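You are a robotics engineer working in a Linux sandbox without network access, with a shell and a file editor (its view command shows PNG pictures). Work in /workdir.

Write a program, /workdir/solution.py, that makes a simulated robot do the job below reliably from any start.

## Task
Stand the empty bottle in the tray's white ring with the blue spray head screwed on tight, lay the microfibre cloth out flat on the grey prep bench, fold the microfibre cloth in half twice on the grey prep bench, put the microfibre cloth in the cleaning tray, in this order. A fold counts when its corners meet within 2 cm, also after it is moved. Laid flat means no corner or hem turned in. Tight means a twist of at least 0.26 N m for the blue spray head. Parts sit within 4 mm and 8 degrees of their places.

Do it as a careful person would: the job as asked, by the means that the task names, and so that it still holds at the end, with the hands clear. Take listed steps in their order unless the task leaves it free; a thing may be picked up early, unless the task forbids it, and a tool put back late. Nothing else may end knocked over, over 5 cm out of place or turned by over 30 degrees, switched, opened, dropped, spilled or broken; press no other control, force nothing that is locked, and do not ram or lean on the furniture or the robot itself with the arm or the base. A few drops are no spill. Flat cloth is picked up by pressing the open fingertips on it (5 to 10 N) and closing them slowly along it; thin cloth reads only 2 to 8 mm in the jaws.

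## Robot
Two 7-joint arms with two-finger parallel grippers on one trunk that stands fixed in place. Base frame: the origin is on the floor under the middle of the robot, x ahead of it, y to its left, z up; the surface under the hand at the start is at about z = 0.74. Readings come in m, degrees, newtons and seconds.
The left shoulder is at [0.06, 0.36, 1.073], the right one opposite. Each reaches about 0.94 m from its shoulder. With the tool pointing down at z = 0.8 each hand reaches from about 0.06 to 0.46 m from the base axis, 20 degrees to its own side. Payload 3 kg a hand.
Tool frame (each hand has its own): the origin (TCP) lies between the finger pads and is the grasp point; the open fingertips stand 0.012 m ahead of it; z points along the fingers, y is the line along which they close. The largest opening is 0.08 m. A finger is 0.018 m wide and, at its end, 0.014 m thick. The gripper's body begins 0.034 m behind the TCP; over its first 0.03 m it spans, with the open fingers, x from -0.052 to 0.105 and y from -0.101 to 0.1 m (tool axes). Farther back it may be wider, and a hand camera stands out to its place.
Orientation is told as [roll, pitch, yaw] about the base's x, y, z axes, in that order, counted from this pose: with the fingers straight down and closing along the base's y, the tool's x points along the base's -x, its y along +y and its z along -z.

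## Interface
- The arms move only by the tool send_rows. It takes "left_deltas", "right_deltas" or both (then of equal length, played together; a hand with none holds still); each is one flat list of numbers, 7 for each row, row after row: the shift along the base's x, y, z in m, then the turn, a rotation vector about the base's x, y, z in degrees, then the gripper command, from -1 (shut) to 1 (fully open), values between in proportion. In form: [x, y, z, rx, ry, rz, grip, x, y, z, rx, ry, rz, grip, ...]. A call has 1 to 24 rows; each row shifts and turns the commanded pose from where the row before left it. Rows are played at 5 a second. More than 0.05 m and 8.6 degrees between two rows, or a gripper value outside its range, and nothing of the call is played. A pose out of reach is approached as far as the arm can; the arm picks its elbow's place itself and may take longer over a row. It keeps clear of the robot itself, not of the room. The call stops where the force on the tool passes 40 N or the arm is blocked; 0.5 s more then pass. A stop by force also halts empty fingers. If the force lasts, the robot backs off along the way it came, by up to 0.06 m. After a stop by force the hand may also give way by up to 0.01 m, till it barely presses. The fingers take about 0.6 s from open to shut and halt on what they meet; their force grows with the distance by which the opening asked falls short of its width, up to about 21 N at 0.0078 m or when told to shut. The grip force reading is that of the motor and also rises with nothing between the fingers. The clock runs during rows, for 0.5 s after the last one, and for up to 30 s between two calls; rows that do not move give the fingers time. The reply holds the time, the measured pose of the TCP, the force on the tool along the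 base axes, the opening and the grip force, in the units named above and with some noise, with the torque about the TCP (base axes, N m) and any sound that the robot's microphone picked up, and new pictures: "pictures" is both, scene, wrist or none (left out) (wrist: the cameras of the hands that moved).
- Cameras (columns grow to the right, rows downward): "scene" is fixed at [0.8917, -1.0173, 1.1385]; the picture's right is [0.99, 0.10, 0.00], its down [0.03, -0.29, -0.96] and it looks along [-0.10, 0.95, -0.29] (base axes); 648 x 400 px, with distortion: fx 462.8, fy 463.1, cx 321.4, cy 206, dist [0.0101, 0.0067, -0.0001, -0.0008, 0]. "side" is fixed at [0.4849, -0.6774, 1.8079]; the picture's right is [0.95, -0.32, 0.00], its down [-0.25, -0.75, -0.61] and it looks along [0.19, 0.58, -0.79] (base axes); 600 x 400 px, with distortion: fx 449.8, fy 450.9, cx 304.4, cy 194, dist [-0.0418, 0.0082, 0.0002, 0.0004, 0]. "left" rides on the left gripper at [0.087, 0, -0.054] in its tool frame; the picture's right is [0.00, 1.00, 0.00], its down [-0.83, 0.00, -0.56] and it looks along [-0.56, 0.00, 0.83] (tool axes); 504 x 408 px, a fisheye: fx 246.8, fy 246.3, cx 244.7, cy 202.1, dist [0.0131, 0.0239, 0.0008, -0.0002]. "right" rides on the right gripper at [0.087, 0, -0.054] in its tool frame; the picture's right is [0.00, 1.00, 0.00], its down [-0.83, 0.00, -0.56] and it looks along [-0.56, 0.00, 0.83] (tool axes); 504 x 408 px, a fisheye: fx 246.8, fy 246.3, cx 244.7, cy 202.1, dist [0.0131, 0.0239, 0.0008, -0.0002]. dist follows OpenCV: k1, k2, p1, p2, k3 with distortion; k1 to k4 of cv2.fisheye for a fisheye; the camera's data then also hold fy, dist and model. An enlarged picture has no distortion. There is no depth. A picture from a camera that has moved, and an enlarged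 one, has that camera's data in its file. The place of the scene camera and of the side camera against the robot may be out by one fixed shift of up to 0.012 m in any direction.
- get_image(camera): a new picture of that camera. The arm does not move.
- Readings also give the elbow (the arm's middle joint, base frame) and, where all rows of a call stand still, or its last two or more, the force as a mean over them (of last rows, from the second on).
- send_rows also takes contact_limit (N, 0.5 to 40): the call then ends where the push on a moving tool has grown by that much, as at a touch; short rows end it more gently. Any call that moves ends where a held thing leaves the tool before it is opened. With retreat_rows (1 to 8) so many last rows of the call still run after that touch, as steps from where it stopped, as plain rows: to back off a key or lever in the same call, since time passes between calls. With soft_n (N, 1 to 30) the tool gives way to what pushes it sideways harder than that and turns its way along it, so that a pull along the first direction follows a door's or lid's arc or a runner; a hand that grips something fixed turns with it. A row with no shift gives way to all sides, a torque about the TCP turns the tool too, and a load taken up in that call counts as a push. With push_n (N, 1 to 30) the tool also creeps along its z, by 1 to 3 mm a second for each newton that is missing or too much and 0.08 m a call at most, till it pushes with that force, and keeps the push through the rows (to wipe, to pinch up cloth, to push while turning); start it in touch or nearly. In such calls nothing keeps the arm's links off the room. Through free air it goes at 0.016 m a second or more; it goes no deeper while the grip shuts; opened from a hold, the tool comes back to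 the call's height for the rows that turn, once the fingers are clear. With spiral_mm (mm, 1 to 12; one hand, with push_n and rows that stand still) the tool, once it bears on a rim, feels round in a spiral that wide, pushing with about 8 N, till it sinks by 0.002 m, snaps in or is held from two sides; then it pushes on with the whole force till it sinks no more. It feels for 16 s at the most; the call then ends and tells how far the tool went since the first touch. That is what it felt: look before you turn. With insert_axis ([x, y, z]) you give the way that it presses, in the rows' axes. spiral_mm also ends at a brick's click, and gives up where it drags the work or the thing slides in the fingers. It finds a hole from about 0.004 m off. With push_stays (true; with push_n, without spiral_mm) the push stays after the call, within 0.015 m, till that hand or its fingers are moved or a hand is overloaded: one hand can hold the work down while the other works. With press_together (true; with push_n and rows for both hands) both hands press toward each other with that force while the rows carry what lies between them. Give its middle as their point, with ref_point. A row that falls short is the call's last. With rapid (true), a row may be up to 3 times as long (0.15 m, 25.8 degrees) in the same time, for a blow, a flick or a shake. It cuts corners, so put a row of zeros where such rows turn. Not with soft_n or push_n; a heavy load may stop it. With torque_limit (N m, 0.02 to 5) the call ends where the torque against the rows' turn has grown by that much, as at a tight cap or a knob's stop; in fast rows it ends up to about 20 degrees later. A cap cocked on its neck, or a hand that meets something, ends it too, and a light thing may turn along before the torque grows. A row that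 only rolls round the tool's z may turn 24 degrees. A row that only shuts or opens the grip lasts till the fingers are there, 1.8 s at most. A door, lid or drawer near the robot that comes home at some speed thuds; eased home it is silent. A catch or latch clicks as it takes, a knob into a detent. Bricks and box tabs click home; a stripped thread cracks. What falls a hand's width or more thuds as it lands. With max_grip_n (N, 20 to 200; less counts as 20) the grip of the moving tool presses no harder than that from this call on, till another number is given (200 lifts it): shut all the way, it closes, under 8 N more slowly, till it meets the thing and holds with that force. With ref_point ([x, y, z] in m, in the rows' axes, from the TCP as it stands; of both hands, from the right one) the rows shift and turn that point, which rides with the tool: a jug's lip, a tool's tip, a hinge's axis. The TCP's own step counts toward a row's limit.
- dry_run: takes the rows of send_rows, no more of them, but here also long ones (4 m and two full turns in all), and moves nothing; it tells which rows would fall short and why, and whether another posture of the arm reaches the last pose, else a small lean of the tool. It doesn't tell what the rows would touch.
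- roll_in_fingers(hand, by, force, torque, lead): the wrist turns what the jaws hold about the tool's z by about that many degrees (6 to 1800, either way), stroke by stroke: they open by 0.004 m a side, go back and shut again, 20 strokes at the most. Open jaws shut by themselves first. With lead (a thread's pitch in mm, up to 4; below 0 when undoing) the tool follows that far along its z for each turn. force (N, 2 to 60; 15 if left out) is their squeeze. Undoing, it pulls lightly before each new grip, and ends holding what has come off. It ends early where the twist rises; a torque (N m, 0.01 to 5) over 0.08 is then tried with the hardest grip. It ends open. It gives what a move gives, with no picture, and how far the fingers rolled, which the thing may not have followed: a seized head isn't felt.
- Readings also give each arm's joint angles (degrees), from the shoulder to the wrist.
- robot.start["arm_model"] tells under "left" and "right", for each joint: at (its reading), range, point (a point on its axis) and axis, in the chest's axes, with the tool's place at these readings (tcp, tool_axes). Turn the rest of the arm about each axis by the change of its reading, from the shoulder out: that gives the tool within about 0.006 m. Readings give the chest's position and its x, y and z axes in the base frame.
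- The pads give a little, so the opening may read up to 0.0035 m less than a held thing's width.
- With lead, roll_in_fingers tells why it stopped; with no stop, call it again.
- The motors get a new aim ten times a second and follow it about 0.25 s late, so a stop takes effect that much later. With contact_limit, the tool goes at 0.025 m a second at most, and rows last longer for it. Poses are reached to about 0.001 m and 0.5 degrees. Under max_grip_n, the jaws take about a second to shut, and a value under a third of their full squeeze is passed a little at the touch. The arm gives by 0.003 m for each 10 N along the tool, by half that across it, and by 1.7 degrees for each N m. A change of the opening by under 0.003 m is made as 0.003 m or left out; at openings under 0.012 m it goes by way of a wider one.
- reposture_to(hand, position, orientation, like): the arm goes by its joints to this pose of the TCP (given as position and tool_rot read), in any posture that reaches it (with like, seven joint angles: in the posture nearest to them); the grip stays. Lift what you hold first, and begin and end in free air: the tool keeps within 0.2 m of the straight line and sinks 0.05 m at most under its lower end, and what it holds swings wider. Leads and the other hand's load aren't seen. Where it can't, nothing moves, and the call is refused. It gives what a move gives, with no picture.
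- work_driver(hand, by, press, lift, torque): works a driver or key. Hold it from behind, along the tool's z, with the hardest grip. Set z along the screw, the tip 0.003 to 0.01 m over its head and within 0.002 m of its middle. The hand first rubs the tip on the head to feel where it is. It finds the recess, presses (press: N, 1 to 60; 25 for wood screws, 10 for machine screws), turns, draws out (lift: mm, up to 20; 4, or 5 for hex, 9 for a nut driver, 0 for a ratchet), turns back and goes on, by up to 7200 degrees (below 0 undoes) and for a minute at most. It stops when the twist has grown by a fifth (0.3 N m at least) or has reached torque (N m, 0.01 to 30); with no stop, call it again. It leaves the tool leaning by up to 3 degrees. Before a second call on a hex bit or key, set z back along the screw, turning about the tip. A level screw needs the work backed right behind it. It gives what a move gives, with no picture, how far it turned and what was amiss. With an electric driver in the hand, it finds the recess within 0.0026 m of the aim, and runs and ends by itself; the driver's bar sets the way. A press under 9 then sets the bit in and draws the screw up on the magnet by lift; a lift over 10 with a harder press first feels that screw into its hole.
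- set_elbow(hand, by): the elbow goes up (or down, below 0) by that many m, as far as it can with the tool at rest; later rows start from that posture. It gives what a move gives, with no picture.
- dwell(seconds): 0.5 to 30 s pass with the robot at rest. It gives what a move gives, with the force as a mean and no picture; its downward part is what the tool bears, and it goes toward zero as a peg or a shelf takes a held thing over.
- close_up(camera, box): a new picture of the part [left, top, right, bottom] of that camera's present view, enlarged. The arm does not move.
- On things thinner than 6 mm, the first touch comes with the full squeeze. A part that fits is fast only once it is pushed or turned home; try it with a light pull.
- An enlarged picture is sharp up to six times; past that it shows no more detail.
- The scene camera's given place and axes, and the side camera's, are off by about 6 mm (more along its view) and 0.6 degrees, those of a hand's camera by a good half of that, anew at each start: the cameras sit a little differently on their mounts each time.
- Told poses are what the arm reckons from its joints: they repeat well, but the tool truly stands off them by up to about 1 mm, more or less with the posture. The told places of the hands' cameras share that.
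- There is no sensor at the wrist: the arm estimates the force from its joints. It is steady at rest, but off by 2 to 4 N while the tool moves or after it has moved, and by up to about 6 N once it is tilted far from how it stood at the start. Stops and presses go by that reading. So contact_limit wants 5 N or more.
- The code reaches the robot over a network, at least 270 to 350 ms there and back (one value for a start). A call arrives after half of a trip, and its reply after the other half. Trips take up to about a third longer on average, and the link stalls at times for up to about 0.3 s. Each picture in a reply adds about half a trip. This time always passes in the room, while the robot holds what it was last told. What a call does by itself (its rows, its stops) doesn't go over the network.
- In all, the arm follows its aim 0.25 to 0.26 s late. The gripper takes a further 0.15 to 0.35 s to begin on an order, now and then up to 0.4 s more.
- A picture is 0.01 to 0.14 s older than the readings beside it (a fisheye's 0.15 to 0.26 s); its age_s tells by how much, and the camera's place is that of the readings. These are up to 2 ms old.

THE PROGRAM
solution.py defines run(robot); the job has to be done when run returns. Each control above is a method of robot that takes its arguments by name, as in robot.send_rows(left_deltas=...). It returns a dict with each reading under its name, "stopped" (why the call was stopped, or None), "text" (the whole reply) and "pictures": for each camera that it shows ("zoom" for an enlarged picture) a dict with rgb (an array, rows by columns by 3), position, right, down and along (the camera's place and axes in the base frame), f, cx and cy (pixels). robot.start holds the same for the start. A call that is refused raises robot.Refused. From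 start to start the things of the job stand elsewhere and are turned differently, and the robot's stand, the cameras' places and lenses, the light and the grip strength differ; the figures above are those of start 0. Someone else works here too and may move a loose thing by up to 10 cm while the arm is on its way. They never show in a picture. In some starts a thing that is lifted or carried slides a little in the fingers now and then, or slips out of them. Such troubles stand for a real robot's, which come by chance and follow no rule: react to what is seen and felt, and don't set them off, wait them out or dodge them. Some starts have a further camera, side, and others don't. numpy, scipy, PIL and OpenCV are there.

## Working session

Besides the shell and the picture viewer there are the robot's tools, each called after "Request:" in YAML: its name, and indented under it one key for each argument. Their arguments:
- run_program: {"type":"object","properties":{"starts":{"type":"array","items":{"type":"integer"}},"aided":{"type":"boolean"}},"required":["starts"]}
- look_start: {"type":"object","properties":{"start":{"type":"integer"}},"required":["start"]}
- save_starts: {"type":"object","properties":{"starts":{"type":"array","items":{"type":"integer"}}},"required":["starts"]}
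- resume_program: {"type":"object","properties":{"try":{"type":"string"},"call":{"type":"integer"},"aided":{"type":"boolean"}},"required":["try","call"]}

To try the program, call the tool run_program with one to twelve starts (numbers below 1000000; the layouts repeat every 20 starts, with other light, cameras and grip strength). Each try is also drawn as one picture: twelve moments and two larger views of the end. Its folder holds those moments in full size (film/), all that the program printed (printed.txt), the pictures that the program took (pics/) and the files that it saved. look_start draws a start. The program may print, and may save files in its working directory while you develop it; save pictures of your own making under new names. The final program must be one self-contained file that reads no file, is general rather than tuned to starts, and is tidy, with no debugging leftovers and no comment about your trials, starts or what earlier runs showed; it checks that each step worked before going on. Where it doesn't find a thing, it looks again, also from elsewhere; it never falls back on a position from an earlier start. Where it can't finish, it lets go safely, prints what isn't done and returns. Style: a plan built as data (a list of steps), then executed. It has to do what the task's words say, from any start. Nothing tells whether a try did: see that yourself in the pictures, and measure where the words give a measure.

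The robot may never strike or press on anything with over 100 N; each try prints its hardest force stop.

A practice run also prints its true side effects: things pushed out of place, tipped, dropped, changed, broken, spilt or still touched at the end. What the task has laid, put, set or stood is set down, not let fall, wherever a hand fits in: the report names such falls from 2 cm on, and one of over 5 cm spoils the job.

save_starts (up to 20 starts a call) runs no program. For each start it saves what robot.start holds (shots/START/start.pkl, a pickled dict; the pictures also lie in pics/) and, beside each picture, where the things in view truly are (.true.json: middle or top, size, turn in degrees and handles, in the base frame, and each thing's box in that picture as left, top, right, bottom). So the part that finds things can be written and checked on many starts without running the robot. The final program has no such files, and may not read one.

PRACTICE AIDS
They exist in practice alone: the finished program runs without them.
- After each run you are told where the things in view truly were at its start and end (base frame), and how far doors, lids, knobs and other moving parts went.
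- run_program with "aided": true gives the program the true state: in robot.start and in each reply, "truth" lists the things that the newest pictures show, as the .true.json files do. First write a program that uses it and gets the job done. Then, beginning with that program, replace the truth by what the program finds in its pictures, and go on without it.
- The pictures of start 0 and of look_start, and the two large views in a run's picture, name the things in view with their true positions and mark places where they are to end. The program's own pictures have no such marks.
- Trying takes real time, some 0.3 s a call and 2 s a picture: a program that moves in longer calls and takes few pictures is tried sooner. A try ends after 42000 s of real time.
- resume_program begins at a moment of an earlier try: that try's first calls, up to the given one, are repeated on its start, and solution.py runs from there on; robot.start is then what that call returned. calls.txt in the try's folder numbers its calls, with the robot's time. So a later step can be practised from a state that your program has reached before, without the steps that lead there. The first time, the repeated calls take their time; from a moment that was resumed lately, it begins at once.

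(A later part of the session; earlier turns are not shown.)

```bash
cd /workdir; ls; wc -l src/*; cat src/a_geom.py src/b_see.py
```

```text
dev
pics
runs
shots
solution.py
src
start0
view
  219 src/a_geom.py
  266 src/b_see.py
  262 src/c_body.py
  397 src/d_bottle.py
  517 src/e_cloth.py
   89 src/f_plan.py
 1750 total
"""Screws the spray head on the bottle, stands it in the tray's ring, then flattens, folds and stows the cloth.

Lengths are in metres and angles in degrees, in the robot's base frame.
"""
from collections import namedtuple
from contextlib import suppress

import cv2
import numpy as np
from scipy.optimize import least_squares
from scipy.spatial.transform import Rotation

HANDS = ('left', 'right')
SHOULDER = {'left': np.array([0.06, 0.36]), 'right': np.array([0.06, -0.36])}
OWN_SIDE = {'left': np.array([0.0, 1.0]), 'right': np.array([0.0, -1.0])}
CAMERA_ON_TOOL = np.array([0.087, 0.0, -0.054])
UP = np.array([0.0, 0.0, 1.0])
BENCH = 0.74


class Trouble(Exception):
    """A step did not go as it should."""


# ---------------------------------------------------------------- geometry

def turned(vector):
    """The rotation matrix of a rotation vector."""
    return Rotation.from_rotvec(np.asarray(vector, float), degrees=True).as_matrix()


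def tool_frame(roll=0.0, pitch=0.0, yaw=0.0):
    """The tool's axes as columns, for angles as the robot tells them."""
    return Rotation.from_euler('xyz', [roll, pitch, yaw], degrees=True).as_matrix() @ np.diag([-1.0, 1.0, -1.0])


def pointing_down(yaw):
    return tool_frame(yaw=yaw)


def frame_from(z_axis, x_axis):
    z_axis = unit(z_axis)
    x_axis = unit(x_axis - z_axis * (z_axis @ x_axis))
    return np.stack([x_axis, np.cross(z_axis, x_axis), z_axis], 1)


def unit(vector):
    vector = np.asarray(vector, float)
    return vector / np.linalg.norm(vector)


def distance(a, b):
    return float(np.linalg.norm(np.asarray(a) - b))


def bearing(vector):
    return float(np.degrees(np.arctan2(vector[1], vector[0])))


def heading(angle):
    return np.array([np.cos(np.radians(angle)), np.sin(np.radians(angle))])


def leftward(vector):
    return np.array([-vector[1], vector[0]])


def at(xy, z):
    return np.array([xy[0], xy[1], z])


def nearest_turn(angle, near, period=360.0):
    """The angle, shifted by whole periods to lie nearest to another."""
    return near + (angle - near + period / 2) % period - period / 2


def circle(radius, z, count=48):
    angles = np.linspace(0, 2 * np.pi, count, endpoint=False)
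    return np.stack([radius * np.cos(angles), radius * np.sin(angles), np.full(count, z)], 1)


# ---------------------------------------------------------------- cameras

class Picture:
    """A picture with the place of its camera; the rows of `axes` are its right, down and along."""

    def __init__(self, camera, data):
        self.camera = camera
        self.rgb = without_cast(data['rgb'])
        self.told_position = self.position = np.array(data['position'], float)
        self.told_axes = self.axes = np.array([data['right'], data['down'], data['along']], float)
        self.focal = np.array([data['f'], data.get('fy', data['f'])])
        self.centre = np.array([data['cx'], data['cy']])
        self.fisheye = data.get('model') == 'fisheye'
        self.dist = np.zeros(5) if data.get('dist') is None else np.array(data['dist'], float)

    def remount(self, error):
        """Allows for a camera that sits off its told place by a shift and a turn in its own axes."""
        self.position = self.told_position + error[:3] @ self.told_axes
        self.axes = turned(error[3:]).T @ self.told_axes
        return self

    def counted_from(self, place, frame):
        """Expresses the camera's place and axes in another frame."""
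        self.position, self.axes = (self.position - place) @ frame, self.axes @ frame
        return self

    def _stretch(self, squared):
        """By how much the lens scales a radius (for a fisheye, an angle) whose square is given."""
        k = self.dist
        if self.fisheye:
            return 1 + squared * (k[0] + squared * (k[1] + squared * (k[2] + squared * k[3])))
        return 1 + squared * (k[0] + squared * (k[1] + squared * k[4]))

    def pixels(self, points):
        local = (np.asarray(points, float) - self.position) @ self.axes.T
        radius = np.linalg.norm(local[..., :2], axis=-1, keepdims=True) + 1e-12
        depth = local[..., 2:]
        spread = np.arctan2(radius, depth) if self.fisheye else radius / np.maximum(depth, 1e-3)
        return local[..., :2] / radius * spread * self._stretch(spread ** 2) * self.focal + self.centre

    def rays(self, pixels):
        flat = (np.asarray(pixels, float) - self.centre) / self.focal
        radius = np.linalg.norm(flat, axis=-1, keepdims=True) + 1e-12
        spread = radius
        for _ in range(12):
            spread = radius / self._stretch(spread ** 2)
        angle = spread if self.fisheye else np.arctan(spread)
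        return np.concatenate([flat / radius * np.sin(angle), np.cos(angle)], -1) @ self.axes

    def on_level(self, pixels, z):
        """Where the rays through these pixels come down to the height z."""
        rays = self.rays(pixels)
        return self.position[:2] + rays[..., :2] * (z - self.position[2]) / np.minimum(rays[..., 2:], -1e-3)

    def shows(self, points):
        pixels = self.pixels(points)
        return np.all((pixels > 2) & (pixels < np.array(self.rgb.shape[1::-1]) - 3), axis=-1)

    def colours(self, pixels):
        pixels = pixels.astype(np.float32)
        return cv2.remap(self.rgb, pixels[..., 0], pixels[..., 1], cv2.INTER_LINEAR)

    def pixel_size(self, point):
        return distance(point, self.position) / self.focal[0]

    def box_round(self, pixels):
        low, high = pixels.min(0), pixels.max(0)
        half = 0.6 * (high - low).max() + 6
        size = np.array(self.rgb.shape[1::-1])
        return [int(v) for v in (*np.maximum((low + high) / 2 - half, 0), *np.minimum((low + high) / 2 + half, size))]


class Chart:
    """A picture redrawn as seen from above at one height: rows run along x, columns along y."""

    def __init__(self, picture, low, high, z, cell):
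        self.low, self.cell = np.array(low, float), cell
        x, y = np.meshgrid(np.arange(low[0], high[0], cell), np.arange(low[1], high[1], cell), indexing='ij')
        points = np.stack([x, y, np.full_like(x, z)], -1)
        pixels = picture.pixels(points)
        self.rgb = picture.colours(pixels)
        self.seen = picture.shows(points)
        if picture.fisheye:
            self.seen &= clear_of_hand(picture, pixels)

    def places(self, pixels):
        return self.low + np.asarray(pixels, float)[..., ::-1] * self.cell


def clear_of_hand(picture, pixels):
    """Whether these pixels of a hand's fisheye lie inside its image circle and off the open fingers and palm."""
    across, down = np.moveaxis((pixels - picture.centre) / picture.focal, -1, 0)
    return (np.hypot(across, down) < 1.1) & (down < np.where(np.abs(across) < 0.33, 0.55, 0.23))


def without_cast(rgb):
    """The picture, smoothed a little and balanced so that its greyish parts are neutral."""
    rgb = cv2.GaussianBlur(rgb.astype(np.float32), (0, 0), 0.8)
    low, high = rgb.min(-1), rgb.max(-1)
    greyish = rgb[(low > 0.6 * high) & (low > 40) & (high < 245)]
    if len(greyish) < 100:
        return rgb
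    return rgb / np.median(greyish / greyish.mean(1, keepdims=True), axis=0)


def yellowness(rgb):
    return (rgb[..., 1] - rgb[..., 2]) / (rgb[..., 1] + rgb[..., 2] + 10)


def yellow(rgb):
    return yellowness(rgb) > 0.3


def deep_yellow(rgb):
    return yellowness(rgb) > 0.72


def pale_yellow(rgb):
    """The label's colour, which is less deep than the cloth's, away from the cloth's blurred edges."""
    cloth = cv2.morphologyEx(deep_yellow(rgb).astype(np.uint8), cv2.MORPH_OPEN, np.ones((5, 5)))
    return yellow(rgb) & (cv2.dilate(cloth, np.ones((11, 11))) == 0)


def lightness(rgb):
    return np.log(rgb.mean(-1) + 10)


def blue(rgb):
    return (rgb[..., 2] - rgb[..., 0]) / (rgb[..., 2] + rgb[..., 0] + 20) > 0.14


def blobs(mask, least_area, least_width=3):
    """The outlines of a mask's patches, largest first."""
    brush = cv2.getStructuringElement(cv2.MORPH_ELLIPSE, (least_width | 1,) * 2)
    mask = cv2.morphologyEx(mask.astype(np.uint8), cv2.MORPH_OPEN, brush)
    outlines, _ = cv2.findContours(mask, cv2.RETR_EXTERNAL, cv2.CHAIN_APPROX_NONE)
    outlines = sorted(outlines, key=cv2.contourArea, reverse=True)
    return [o[:, 0].astype(np.float32) for o in outlines if cv2.contourArea(o) >= least_area]


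# ---------------------------------------------------------------- the things and how they look

STAND_TOP, STAND_RADIUS = 0.892, 0.012
TRAY_HALF, TRAY_RIM = np.array([0.15, 0.11]), 0.766
RING_TOP, RING_RADIUS, RING_WALL = 0.764, 0.0262, 0.0036
# The bottle's own origin is under its foot; these are heights over it.
LABEL_LOW, LABEL_HIGH, LABEL_RADIUS = 0.0595, 0.0937, 0.023
# The head's own origin is the point of its axis by which it is gripped, and its x points along the nozzle.
HEAD_IN_STAND, HEAD_ON_NECK, HEAD_SCREWED = 0.920, 0.937, 0.932
TUBE_LENGTH, NOZZLE_X, NOZZLE_RADIUS = 0.165, 0.033, 0.0085
HEAD_SIDE = np.array([[-26.0, 6.5, -3.2], [-25.3, 8.4, -3.3], [-19.6, 7.0, 7.8], [-15.8, 8.9, 10.1],
                      [-10.3, 8.8, 12.3], [24.1, 8.8, 12.7], [25.8, 6.1, 12.7], [25.4, 8.1, 4.1]]) / 1000
HEAD_HULL = np.concatenate([HEAD_SIDE, HEAD_SIDE * [1, -1, 1], circle(0.014, -0.0397), circle(0.014, -0.0197)])
CLOTH_LENGTH, CLOTH_WIDTH = 0.333, 0.254
DIRECTIONS = circle(1.0, 0.0, 36)[:, :2]

# What one picture shows of a thing: the pixels of its outline or rim.
Sighting = namedtuple('Sighting', 'picture pixels')
Tray = namedtuple('Tray', 'middle along score')
# A corner of an outline, with its angle close to the point and farther from it.
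Tip = namedtuple('Tip', 'place outward angle wide_angle')


class Mount:
    """What is known of how a hand's camera sits off its told place."""

    def __init__(self):
        self.error = np.zeros(6)
        self.spread = np.diag([0.0022, 0.0022, 0.006, 0.25, 0.25, 0.25])


def pose_frame(pose):
    """A pose is a place, a lean about x and y, and a yaw."""
    return turned([pose[3], pose[4], 0]) @ turned([0, 0, pose[5]])


def fit_pose(sightings, misfit, guess, spread, mount=None):
    """The pose that explains the sightings best, and the typical misfit left. A mount is refined along with it."""
    guess, spread = np.asarray(guess, float), np.asarray(spread, float)

    def misfits(x):
        if mount:
            for sighting in sightings:
                sighting.picture.remount(mount.error + mount.spread @ x[6:])
        return np.concatenate([misfit(sighting, guess + spread * x[:6]) for sighting in sightings])

    def residuals(x, tolerance):
        scaled = misfits(x) / tolerance
        return np.concatenate([np.sign(scaled) * np.sqrt(np.log1p(scaled ** 2)), x])

    x = np.zeros(12 if mount else 6)
    for tolerance in (0.003, 0.0005):
        result = least_squares(residuals, x, args=(tolerance,), max_nfev=30)
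        x = result.x
    left_over = float(np.percentile(np.abs(misfits(x)), 80))
    if mount and left_over < 0.0006:
        doubt = np.linalg.inv(result.jac.T @ result.jac)[6:, 6:] + 0.01 * np.eye(6)
        mount.error, mount.spread = mount.error + mount.spread @ x[6:], mount.spread @ np.linalg.cholesky(doubt)
    return guess + spread * x[:6], left_over


def outline_misfit(sighting, points, directions=DIRECTIONS):
    """By how much the picture of these points stands out beyond the outline seen, in each direction."""
    picture = sighting.picture
    gaps = (picture.pixels(points) @ directions.T).max(0) - (sighting.pixels @ directions.T).max(0) - 0.5
    return gaps * picture.pixel_size(points.mean(0))


def head_misfit(sighting, pose):
    """The parts of the collar that lie behind the white nozzle and trigger are left out."""
    frame = pose_frame(pose)
    sights = (sighting.picture.position - pose[:3]) @ frame - HEAD_HULL
    crossing = HEAD_HULL + sights * (NOZZLE_X - HEAD_HULL[:, :1]) / np.maximum(sights[:, :1], 1e-6)
    hidden = (HEAD_HULL[:, 2] < -0.01) & (np.abs(crossing[:, 1]) < NOZZLE_RADIUS) & (crossing[:, 2] < 0.014)
    return outline_misfit(sighting, HEAD_HULL[~hidden] @ frame.T + pose[:3])


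def label_misfit(sighting, pose):
    """Only the label's lower edge and sides count: its upper edge runs out into the clear wall."""
    picture, frame = sighting.picture, pose_frame(pose)
    eye = (picture.position - pose[:3]) @ frame
    half = np.arccos(min(LABEL_RADIUS / np.linalg.norm(eye[:2]), 0.9))
    angles = np.arctan2(eye[1], eye[0]) + np.linspace(-half, half, 31)
    arc = LABEL_RADIUS * np.stack([np.cos(angles), np.sin(angles), 0 * angles], 1)
    points = np.concatenate([arc + LABEL_LOW * UP, arc + LABEL_HIGH * UP]) @ frame.T + pose[:3]
    down = bearing(picture.pixels(points[15]) - picture.pixels(points[46]))
    return outline_misfit(sighting, points, np.stack([heading(down + turn) for turn in range(-85, 86, 10)]))


def ring_misfit(sighting, pose):
    return np.linalg.norm(sighting.picture.on_level(sighting.pixels, pose[2]) - pose[:2], axis=1) - RING_RADIUS


def fit_head(sightings, guess, height_doubt, lean_doubt, mount=None):
    """The pose of the standing head near this guess, whichever way it is turned."""
    fits = [fit_pose([sighting], head_misfit, [*guess[:5], yaw], [0.02, 0.02, max(height_doubt, 0.004), 0, 0, 60])
            for sighting in sightings for yaw in (0, 90, 180, 270)]
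    yaw = min(fits, key=lambda fit: fit[1])[0][5]
    middle = np.mean([pose[:2] for pose, _ in fits if abs(nearest_turn(pose[5] - yaw, 0)) < 15], axis=0)
    return fit_pose(sightings, head_misfit, [*middle, *guess[2:5], yaw], [0.02, 0.02, height_doubt, lean_doubt, lean_doubt, 20], mount)


def head_front(picture):
    """The pixels of the head's upper front corners, from the step to the white nozzle, where glare may hide the blue."""
    line = np.arange(0.014, 0.038, 0.0001)[:, None] * [1, 0, 0] + HEAD_SIDE[6] * UP
    band = line + np.linspace(-0.003, 0.003, 7)[:, None, None] * [0, 1, 0]
    red = cv2.GaussianBlur(picture.colours(picture.pixels(band))[..., 0].mean(0, keepdims=True), (11, 1), 0)[0]
    return picture.pixels([line[np.gradient(red).argmax()] + HEAD_SIDE[6] * [0, side, 0] for side in (1, -1)])


def patches(picture, colour, z, smallest, largest):
    """The patches of a colour whose breadth at the height z is within these bounds, as (place, outline)."""
    found = []
    for outline in blobs(colour(picture.rgb), 12):
        place = at(picture.on_level(outline.mean(0), z), z)
        breadth = np.sqrt(cv2.contourArea(outline)) * picture.pixel_size(place)
        if smallest < breadth < largest:
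            found.append((place, outline))
    return found


def heads_in(picture, z):
    return patches(picture, blue, z - 0.005, 0.018, 0.055)


def labels_in(picture, z=BENCH + (LABEL_LOW + LABEL_HIGH) / 2, colour=pale_yellow):
    """As `patches`, with each place moved from the label's face to the bottle's axis."""
    return [(place + 0.017 * at(unit((place - picture.position)[:2]), 0), outline)
            for place, outline in patches(picture, colour, z, 0.016, 0.05)]


def agreed_place(pictures, find):
    """The place over the bench at which most pictures, two at least, show the thing."""
    found = [[place for place, _ in find(picture)] for picture in pictures]

    def votes(place):
        return sum(any(np.linalg.norm(np.cross(unit(other - picture.position), place - picture.position)) < 0.025
                       for other in others) for picture, others in zip(pictures, found))

    ranked = [(votes(place), -distance(place, picture.position), tuple(place))
              for picture, places in zip(pictures, found) if picture.fisheye
              for place in places if 0.25 < place[0] < 1.0 and -0.5 < place[1] < 0.8]
    return np.array(max(ranked)[2]) if ranked and max(ranked)[0] >= 2 else None


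def bench_edge_in(picture):
    """The x of the bench's near edge: the last long step from a darker grey to a lighter one."""
    chart = Chart(picture, [0.1, picture.position[1] - 0.35], [0.5, picture.position[1] + 0.2], BENCH, 0.002)
    light = lightness(chart.rgb)
    steps = np.median(np.where(chart.seen[4:] & chart.seen[:-4], light[4:] - light[:-4], 0), axis=1)
    rows = np.flatnonzero(steps > 0.14)
    return chart.places([0, rows[-1]])[0] if len(rows) else None


def tray_in(picture):
    """The tray, as the best match of its dark rim against the lighter bench."""
    chart = Chart(picture, [0.1, 0.0], [0.95, 0.9], TRAY_RIM, 0.003)
    light = lightness(chart.rgb)
    light[~chart.seen] = np.median(light[chart.seen])
    offsets = np.stack(np.mgrid[-70:71, -70:71], -1) * chart.cell
    over_bench = (chart.seen & (np.arange(len(light))[:, None] * chart.cell + chart.low[0] > 0.3)).astype(np.uint8)
    matches = []
    for yaw in range(-90, 90, 3):
        along = heading(yaw)
        outside = (np.abs(offsets @ np.stack([along, leftward(along)], 1)) - TRAY_HALF).max(-1)
        bench, rim = (outside > 0.002) & (outside < 0.012), (outside < -0.002) & (outside > -0.012)
        _, score, _, pixel = cv2.minMaxLoc(cv2.filter2D(light, -1, bench / bench.sum() - rim / rim.sum()), over_bench)
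        matches.append((score, pixel, yaw))
    score, pixel, yaw = max(matches)
    return Tray(chart.places(pixel), heading(yaw), score) if score > 0.7 else None


def ring_in(picture, near, within):
    """The middle of a light ring on a dark ground."""
    chart = Chart(picture, near - within, near + within, RING_TOP, 0.001)
    light = np.where(chart.seen, lightness(chart.rgb), 0).astype(np.float32)
    ridge = cv2.dilate(light, np.ones((3, 3)))

    def moved(image, offset):
        return np.roll(image, tuple(-np.round(offset / chart.cell).astype(int)), (0, 1))

    score = np.mean([np.clip(moved(ridge, way * RING_RADIUS)
                             - np.maximum(moved(light, way * 0.017), moved(light, way * 0.035)), -1, 1)
                     for way in DIRECTIONS[::2]], axis=0)
    _, best, _, pixel = cv2.minMaxLoc(cv2.GaussianBlur(score, (0, 0), 1.0))
    return chart.places(pixel) if best > 0.3 else None


def ring_rim(picture, middle):
    """Pixels along the middle of the ring's top face, found between its two edges."""
    radii = np.arange(RING_RADIUS - 0.006, RING_RADIUS + 0.006, 0.0001)
    pixels = picture.pixels(at(middle, RING_TOP) + circle(1.0, 0.0, 36)[:, None] * radii[None, :, None])
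    slope = np.gradient(cv2.GaussianBlur(picture.colours(pixels).mean(-1), (9, 1), 0), axis=1)
    wall = round(RING_WALL / 0.0001)
    return pixels[np.arange(36), (slope[:, :-wall] - slope[:, wall:]).argmax(1) + wall // 2]


class Cloth:
    """The cloth's outline on the bench, with a point to about each millimetre."""

    def __init__(self, outline, whole):
        self.outline, self.whole = outline, whole
        self.spread = cv2.contourArea(outline.astype(np.float32)) / (CLOTH_LENGTH * CLOTH_WIDTH)
        box = cv2.boxPoints(cv2.minAreaRect((1000 * outline).astype(np.float32))) / 1000
        self.middle = box.mean(0)
        box = box[np.argsort([bearing(corner - self.middle) for corner in box])]
        first = int(np.argmin([(box[i] + box[i - 1])[0] for i in range(4)]))
        # The corners of the enclosing rectangle: near left, near right, far left, far right.
        self.box = box[[first - 1, first, first - 2, first - 3]]
        self.depth, self.breadth = distance(self.box[0], self.box[2]), distance(self.box[0], self.box[1])
        self.away, self.across = unit(self.box[2] - self.box[0]), unit(self.box[0] - self.box[1])
        self.corners = np.array([self.farthest(unit(sign_x * self.away + sign_y * self.across))
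                                 for sign_x, sign_y in ((-1, 1), (-1, -1), (1, 1), (1, -1))])
        self.tips = self._tips()

    def farthest(self, way):
        reach = self.outline @ way
        return self.outline[reach > reach.max() - 0.0007].mean(0)

    def reach(self, near, outward):
        """By how much the outline stands out beyond this place, which is close to an edge."""
        out, along = ((self.outline - near) @ np.stack([outward, leftward(outward)], 1)).T
        edge = out[(np.abs(out) < 0.035) & (np.abs(along) < 0.01)]
        if not len(edge):
            raise Trouble('the cloth is not where it was')
        return np.percentile(edge, 60)

    def corner_of(self, hold):
        """Where the edge of a hold, taken at the hold itself, meets the next edge."""
        along = -unit(hold.offset)
        return (hold.tip + hold.outward * self.reach(hold.tip + hold.offset, hold.outward)
                + along * self.reach(hold.tip - 0.018 * hold.outward, along))

    def tip_near(self, place, within):
        tip = min(self.tips, key=lambda tip: distance(tip.place, place), default=None)
        return tip if tip and distance(tip.place, place) < within else None

    def _bends(self, arm):
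        """At each point of the outline, the middle line and the angle of the chords to the points this far along it."""
        before, after = (np.roll(self.outline, shift, 0) - self.outline for shift in (arm, -arm))
        before, after = (way / (np.linalg.norm(way, axis=1, keepdims=True) + 1e-9) for way in (before, after))
        return before + after, np.degrees(np.arccos(np.clip((before * after).sum(1), -1, 1)))

    def _tips(self):
        (inwards, angles), (_, wide_angles) = self._bends(22), self._bends(40)
        tips, outline = [], self.outline.astype(np.float32)
        for i in np.argsort(angles)[:np.count_nonzero(angles < 150)]:
            place, inward = self.outline[i], unit(inwards[i])
            if (all(distance(place, tip.place) > 0.02 for tip in tips)
                    and cv2.pointPolygonTest(outline, tuple(place + 0.005 * inward), False) > 0):
                tips.append(Tip(place, -inward, angles[i], wide_angles[i]))
        return tips


def cloth_in(picture, near, within, z=BENCH + 0.003):
    """The largest deep yellow patch round this place."""
    chart = Chart(picture, near - within, near + within, z, 0.001)
    deep = deep_yellow(chart.rgb) & chart.seen
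    hidden = cv2.dilate((~chart.seen).astype(np.uint8), np.ones((5, 5)), borderType=cv2.BORDER_CONSTANT, borderValue=1)
    for outline in blobs(yellow(chart.rgb) & chart.seen, 1500):
        inside = cv2.fillPoly(np.zeros(deep.shape, np.uint8), [outline.astype(np.int32)], 1) > 0
        if deep[inside].mean() > 0.3:
            return Cloth(chart.places(outline), whole=not hidden[inside].any())
    return None
```

```bash
cd /workdir; cat src/c_body.py src/f_plan.py
```

```text
# ---------------------------------------------------------------- the robot

# A waypoint of one hand; what is None stays as it is. `step` is the longest shift of a row on the way to it.
To = namedtuple('To', 'place frame opening rows step ramp', defaults=(None, None, None, 1, None, False))
# An upright obstacle.
Post = namedtuple('Post', 'place radius top')
OPEN, SHUT = 0.08, 0.0
WRIST_BEHIND_TOOL, TIPS_AHEAD = 0.21, 0.012
CRUISE = 1.0
# A wall shelf hangs over the back of the bench, this far behind its near edge.
SHELF_FROM_EDGE, SHELF_UNDERSIDE = 0.455, 1.385
OUT_OF_REACH = 'a pose is out of reach'
# Points on the underside of a hand in its own axes: fingers, palm, the box on its back, camera and flange.
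HAND_BULK = np.array([(0, y, z) for y, z in ((0, 0.012), (0.025, 0.012), (0.05, 0.005), (0.065, -0.02))]
                     + [(x, y, -0.036) for x in (-0.018, 0.018) for y in (0.02, 0.04, 0.06, 0.08, 0.1)]
                     + [(x, 0.015, -0.048) for x in (-0.052, -0.035, 0.04, 0.06, 0.08, 0.1, 0.112)]
                     + [(x, y, -0.11) for x, y in ((-0.05, 0.0), (-0.035, 0.035), (0.035, 0.035))])
HAND_BULK = np.concatenate([HAND_BULK, HAND_BULK * [1, -1, 1]])
# The hand and the wrist behind it as balls: middles in the hand's axes, and radii.
HAND_BALLS = np.array([(*point, 0.008) for point in HAND_BULK] + [(0, 0, -z, 0.075) for z in (0.19, 0.25, 0.31)])


def wait(rows):
    return To(rows=rows)


def grip_command(opening):
    return float(np.clip(2 * opening / OPEN - 1, -1, 1))


class Body:
    """Moves the hands through waypoints, takes pictures and keeps the newest readings."""

    def __init__(self, robot):
        self.robot = robot
        self.readings = dict(robot.start)
        self.cameras = list(robot.start['pictures'])
        self.mounts = {hand: Mount() for hand in HANDS}
        self.openings = {hand: self.width(hand) for hand in HANDS}
        self.aims = {}
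        self.posts = {}
        self.shelf = np.inf

    def place(self, hand):
        return np.array(self.readings[hand + '_position'])

    def frame(self, hand):
        return tool_frame(*self.readings[hand + '_tool_rot'])

    def tips(self, hand):
        return self.place(hand) + TIPS_AHEAD * self.frame(hand)[:, 2]

    def yaw(self, hand):
        return yaw_of(hand, *self.aim(hand))

    def width(self, hand):
        return self.readings[hand + '_width']

    def aim(self, hand):
        return self.aims.get(hand) or (self.place(hand), self.frame(hand))

    def is_at(self, hand, goal):
        place, frame = self.aim(hand)
        return (distance(place, goal.place) < 0.001 and np.allclose(frame, goal.frame, atol=0.01)
                and goal.opening in (None, self.openings[hand]))

    def clearance(self, place, frame):
        """The gap between a hand in this pose and the nearest post."""
        points = HAND_BULK @ frame.T + place
        return min((np.hypot(np.maximum(np.linalg.norm(points[:, :2] - post.place, axis=1) - post.radius, 0),
                             np.maximum(points[:, 2] - post.top, 0)).min() for post in self.posts.values()),
                   default=1.0)

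    def track(self, hand, rows):
        """The poses that a hand goes through in these rows, from the present one on."""
        poses = [self.aim(hand)]
        for row in np.repeat(np.reshape(rows, (-1, 7)), 3, axis=0) / 3:
            poses.append((poses[-1][0] + row[:3], turned(row[3:6]) @ poses[-1][1]))
        return poses

    def passes_posts(self, hand, rows):
        gaps = [self.clearance(*pose) for pose in self.track(hand, rows)]
        return min(gaps) >= min(0.008, gaps[0] - 0.001)

    def keeps_apart(self, rows):
        """Whether two hands that work side by side stay clear of each other."""
        still = np.zeros_like(next(iter(rows.values())))
        pairs = zip(*(self.track(hand, rows.get(hand, still)) for hand in HANDS))
        gaps = [room_between(*pair) if max(frame[2, 2] for _, frame in pair) < -0.7 else 1.0 for pair in pairs]
        return min(gaps) >= min(0.02, gaps[0] - 0.002)

    def raise_elbow(self, hand):
        """Brings an elbow that has swung aside, where it may be in the other arm's way, back over its arm."""
        wrist = self.place(hand) - WRIST_BEHIND_TOOL * self.frame(hand)[:, 2]
        aside = (self.readings[hand + '_elbow'][:2] - SHOULDER[hand]) @ leftward(unit(wrist[:2] - SHOULDER[hand]))
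        if abs(aside) > 0.1:
            with suppress(self.robot.Refused):
                self.readings.update(self.robot.set_elbow(hand=hand, by=0.25))

    def travel(self, **goals):
        """Brings hands through free air to their goals, or near them where an arm gets no farther."""
        def go(hands):
            routes = {hand: self._route(hand, goals[hand]) for hand in hands if not self.is_at(hand, goals[hand])}
            return routes and self.move(step=0.05, turn=15, may_stop=True, **routes)

        goals = {hand: self.clear_of_shelf(goal) for hand, goal in goals.items()}
        stop = go(goals)
        for _ in range(3):
            if stop != OUT_OF_REACH:
                break
            for hand in sorted(goals, key=lambda hand: -abs(goals[hand].place[1])):
                self.raise_elbow(hand)
                if stop := go([hand]):
                    offset = goals[hand].place[:2] - SHOULDER[hand]
                    goals[hand] = goals[hand]._replace(place=goals[hand].place + at(unit(offset), 0) * 0.02 * np.sign(0.5 - np.linalg.norm(offset)))
                    break
        if stop:
            raise Trouble(stop)

    def clear_of_shelf(self, goal):
        """The waypoint, drawn back if the wrist would reach the shelf there."""
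        top = goal.place - 0.39 * goal.frame[:, 2]
        excess = max(top[0] + 0.05 - self.shelf, 0) * (top[2] + 0.015 > SHELF_UNDERSIDE)
        return goal._replace(place=goal.place - [excess, 0, 0])

    def _route(self, hand, goal):
        """Up, across and down, over the posts if need be."""
        def above(place, frame, level):
            raised = at(place, max(level, place[2]))
            return self.clear_of_shelf(To(within_reach(hand, raised, frame), frame)).place if level > place[2] + 0.05 else raised

        here, frame = self.aim(hand)
        for floor in (0.0, CRUISE):
            level = max(here[2], goal.place[2], floor)
            route = [To(above(here, frame, min(level, CRUISE + 0.03))), goal._replace(place=above(goal.place, goal.frame, level)),
                     To(goal.place), wait(1)]
            if self.passes_posts(hand, self._rows({hand: route}, 0.05, 15)[0][hand]):
                break
        return route

    def picture(self, camera, box=None):
        if box is None:
            reply = self.robot.get_image(camera=camera)
        else:
            reply = self.robot.close_up(camera=camera, box=box)
        self.readings.update(reply)
        picture = Picture(camera, reply['pictures'][camera if box is None else 'zoom'])
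        return picture.remount(self.mounts[camera].error) if camera in self.mounts else picture

    def move(self, step=0.045, turn=12.0, may_stop=False, left=None, right=None, **options):
        """Plays both hands' waypoints in time with each other. Returns why the robot stopped early, if it did."""
        paths = {hand: [path] if isinstance(path, To) else path
                 for hand, path in zip(HANDS, (left, right)) if path}
        rows, ends = self._rows(paths, step, turn)
        if not all(self.passes_posts(hand, rows[hand]) for hand in rows):
            raise Trouble('a hand would strike the stand or the bottle')
        if not self.keeps_apart(rows):
            if may_stop:
                return OUT_OF_REACH
            raise Trouble('the hands would meet')
        if 'push_n' not in options and any(np.linalg.norm(row[:3]) > 0.0499 or np.linalg.norm(row[3:6]) > 8.55
                                           for hand in rows for row in rows[hand]):
            options['rapid'] = True
        for first in range(0, max(map(len, rows.values())), 24):
            part = {hand: rows[hand][first:first + 24] for hand in rows}
            deltas = {hand + '_deltas': np.ravel(part[hand]).tolist() for hand in part}
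            reply = self.robot.send_rows(**deltas, **options)
            self.readings.update(reply)
            self.openings.update({hand: (part[hand][-1][6] + 1) * OPEN / 2 for hand in part})
            stop = reply['stopped'] or (OUT_OF_REACH if 'out of reach' in reply['text'] else None)
            if stop:
                self.aims.clear()
                if may_stop:
                    return stop
                raise Trouble(stop)
        for hand in paths:
            self.aims[hand] = None if 'push_n' in options else ends[hand]
        return None

    def _rows(self, paths, step, turn):
        state = {hand: (*self.aim(hand), grip_command(self.openings[hand])) for hand in paths}
        rows = {hand: [] for hand in paths}
        for index in range(max(map(len, paths.values()))):
            legs, count = {}, 1
            for hand, path in paths.items():
                goal = path[index] if index < len(path) else To()
                place, frame, grip = state[hand]
                state[hand] = (place if goal.place is None else np.asarray(goal.place, float),
                               frame if goal.frame is None else goal.frame,
                               grip if goal.opening is None else grip_command(goal.opening))
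                shift = state[hand][0] - place
                swing = swing_between(hand, (place, frame), state[hand][:2])
                count = max(count, goal.rows, int(np.ceil(np.linalg.norm(shift) / (goal.step or step) - 1e-6)),
                            int(np.ceil(np.linalg.norm(swing) / turn - 1e-6)))
                legs[hand] = (np.concatenate([shift, swing]), grip if goal.ramp else state[hand][2], state[hand][2])
            for hand, (change, grip_before, grip_after) in legs.items():
                grips = np.linspace(grip_before, grip_after, count + 1)[1:]
                rows[hand] += [[*(change / count), grip] for grip in grips]
        return rows, {hand: state[hand][:2] for hand in paths}


def room_between(*poses):
    """The gap between two hands in these poses."""
    first, second = (HAND_BALLS[:, :3] @ frame.T + place for place, frame in poses)
    return (np.linalg.norm(first[:, None] - second, axis=-1) - HAND_BALLS[:, 3] - HAND_BALLS[:, 3:]).min()


def middle_yaw(hand, place):
    """The yaw at which the wrist can turn about 135 degrees either way."""
    return bearing(place[:2] - SHOULDER[hand]) + (45 if hand == 'right' else -45)


def yaw_of(hand, place, frame):
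    """A hand's turn about the vertical, counted round the middle of its wrist's range."""
    return nearest_turn(bearing(-frame[:2, 0]), middle_yaw(hand, place))


def swing_between(hand, start, end):
    """The rotation vector from one pose to another, by the way round that the wrist can go."""
    swing = Rotation.from_matrix(end[1] @ start[1].T).as_rotvec(degrees=True)
    both_down = max(start[1][2, 2], end[1][2, 2]) < -0.5
    if both_down and abs(swing[2]) > 60 and swing[2] * (yaw_of(hand, *end) - yaw_of(hand, *start)) < 0:
        swing -= 360 * unit(swing)
    return swing


def yaw_closing_along(hand, place, axis):
    """The handier of the two yaws at which the fingers close along this axis."""
    return nearest_turn(bearing(axis) + 90, middle_yaw(hand, place) + (-23 if hand == 'right' else 23), 180)


def beyond_reach(hand, wrist):
    """By how much a place of the wrist lies too far from its shoulder (below 0: too near), and in which direction."""
    offset = wrist[:2] - SHOULDER[hand]
    radius, longest = np.linalg.norm(offset), np.sqrt(0.69 ** 2 - (wrist[2] - 1.073) ** 2) + 0.085
    return max(radius - longest, 0) - max(0.34 - radius, 0), offset / radius


def leaning(hand, place, yaw, **details):
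    """A waypoint with the tool pointing down, or leaning as much as it must to get there."""
    excess, way = beyond_reach(hand, place + WRIST_BEHIND_TOOL * UP)
    lean = np.degrees(np.arcsin(np.clip(excess / 0.17, -0.55, 0.55)))
    return To(place, turned(at(-leftward(way), 0) * lean) @ pointing_down(yaw), **details)


def tilted(goal, toward, angle):
    """The waypoint with the wrist swung about the fingertips in a level direction."""
    frame = turned(at(leftward(toward), 0) * angle) @ goal.frame
    return goal._replace(place=goal.place + TIPS_AHEAD * (goal.frame - frame)[:, 2], frame=frame)


def within_reach(hand, place, frame):
    excess, way = beyond_reach(hand, place - WRIST_BEHIND_TOOL * frame[:, 2])
    return place - at(way, 0) * excess


def overlooking(hand, spot, height, yaw):
    """A waypoint that puts the hand's camera over this spot, or as near to that as the arm reaches."""
    frame = tool_frame(0, 17, yaw)
    return To(within_reach(hand, at(spot, BENCH + height) - frame @ CAMERA_ON_TOOL, frame), frame, OPEN)


# ---------------------------------------------------------------- the plan

def withdraw(job):
    travel_alone(job)


def set_down(job, hand):
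    """Lowers what a hand holds from above until it rests: the head into its stand, anything else where it is."""
    body, place = job.body, job.body.place(hand)
    if job.carried[hand] == 'spray head' and hand == 'right' and place[2] > HEAD_ON_NECK + 0.025:
        body.move(right=[To(at(place, TUBE_CLEAR)), To(at(job.stand, TUBE_CLEAR)), wait(1)], step=0.03)
    lower_to_touch(job, hand, at(body.place(hand), HEAD_IN_STAND - 0.005), 7)


def lower_cloth(job):
    """Lets hanging cloth down over the middle of the bench."""
    body = job.body
    middle = np.mean([body.place(hand) for hand in job.carried], axis=0)
    if middle[2] > 0.88:
        x, y = laying_place(job)
        ways = np.array([[x + 0.16, y - 0.04, middle[2]], [x + 0.1, y - 0.04, 0.78]]) - middle
    else:
        ways = [min(0.78 - middle[2], 0) * UP]
    body.move(**{hand: [leaning(hand, body.place(hand) + way, body.yaw(hand)) for way in ways] for hand in job.carried})


def let_go(job):
    """Sets down what the hands hold, opens them and takes them up out of the way."""
    body = job.body
    with suppress(Trouble, body.robot.Refused):
        held = [hand for hand in job.carried if body.width(hand) > 0.001 and body.frame(hand)[2, 2] < -0.5]
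        if held and job.carried[held[0]] == 'cloth':
            lower_cloth(job)
        elif held:
            set_down(job, held[0])
    job.carried.clear()
    upright = [hand for hand in HANDS if body.frame(hand)[2, 2] < -0.5]
    apart = at(unit((body.place('left') - body.place('right'))[:2]), 0) * 0.06 * (room_between(*map(body.aim, HANDS)) < 0.08)
    for hand in upright:
        with suppress(Trouble, body.robot.Refused):
            body.move(**{hand: To(opening=max(0.05, body.width(hand)), rows=5)})
    for hand, way in zip(upright, (apart, -apart) if len(upright) == 2 else [0]):
        with suppress(Trouble, body.robot.Refused):
            body.move(step=0.03, **{hand: [To(body.place(hand) + 0.05 * UP), To(body.place(hand) + 0.05 * UP + way)]})
    for hand in upright:
        with suppress(Trouble, body.robot.Refused):
            body.move(step=0.03, **{hand: To(at(body.place(hand), max(CRUISE, body.place(hand)[2])))})
    if 'left' not in upright:
        with suppress(Trouble, body.robot.Refused):
            release_bottle(job)


# After trouble in a step the hands let go, and the work goes on from the step named in `again_from`.
Step = namedtuple('Step', 'what do again_from tries')
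PLAN = [
    Step('find the tray and its ring', find_tray, find_tray, 4),
    Step('find the bottle and the spray head', find_parts, find_parts, 4),
    Step('hold the bottle', hold_bottle, find_parts, 4),
    Step('set the spray head on the bottle', set_head_on_neck, find_parts, 4),
    Step('screw the spray head tight', screw_head_tight, find_parts, 3),
    Step('stand the bottle in the ring', stand_in_ring, stand_in_ring, 4),
    Step('lay the cloth out flat', lay_flat, lay_flat, 6),
    Step('fold the cloth in half', fold_once, lay_flat, 3),
    Step('fold the cloth in half again', fold_again, lay_flat, 3),
    Step('put the cloth in the tray', stow_cloth, lay_flat, 2),
    Step('take the hands clear', withdraw, withdraw, 2),
]


def run(robot):
    job = Job(robot)
    failures = [0] * len(PLAN)
    index = 0
    while index < len(PLAN):
        step = PLAN[index]
        try:
            step.do(job)
            index += 1
        except (Trouble, robot.Refused) as trouble:
            print(f'Could not {step.what}: {trouble}')
            failures[index] += 1
            let_go(job)
            if failures[index] == step.tries:
                print('Not done: ' + '; '.join(step.what for step in PLAN[index:]))
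                return
            index = [other.do for other in PLAN].index(step.again_from)
    print('Done.')
```

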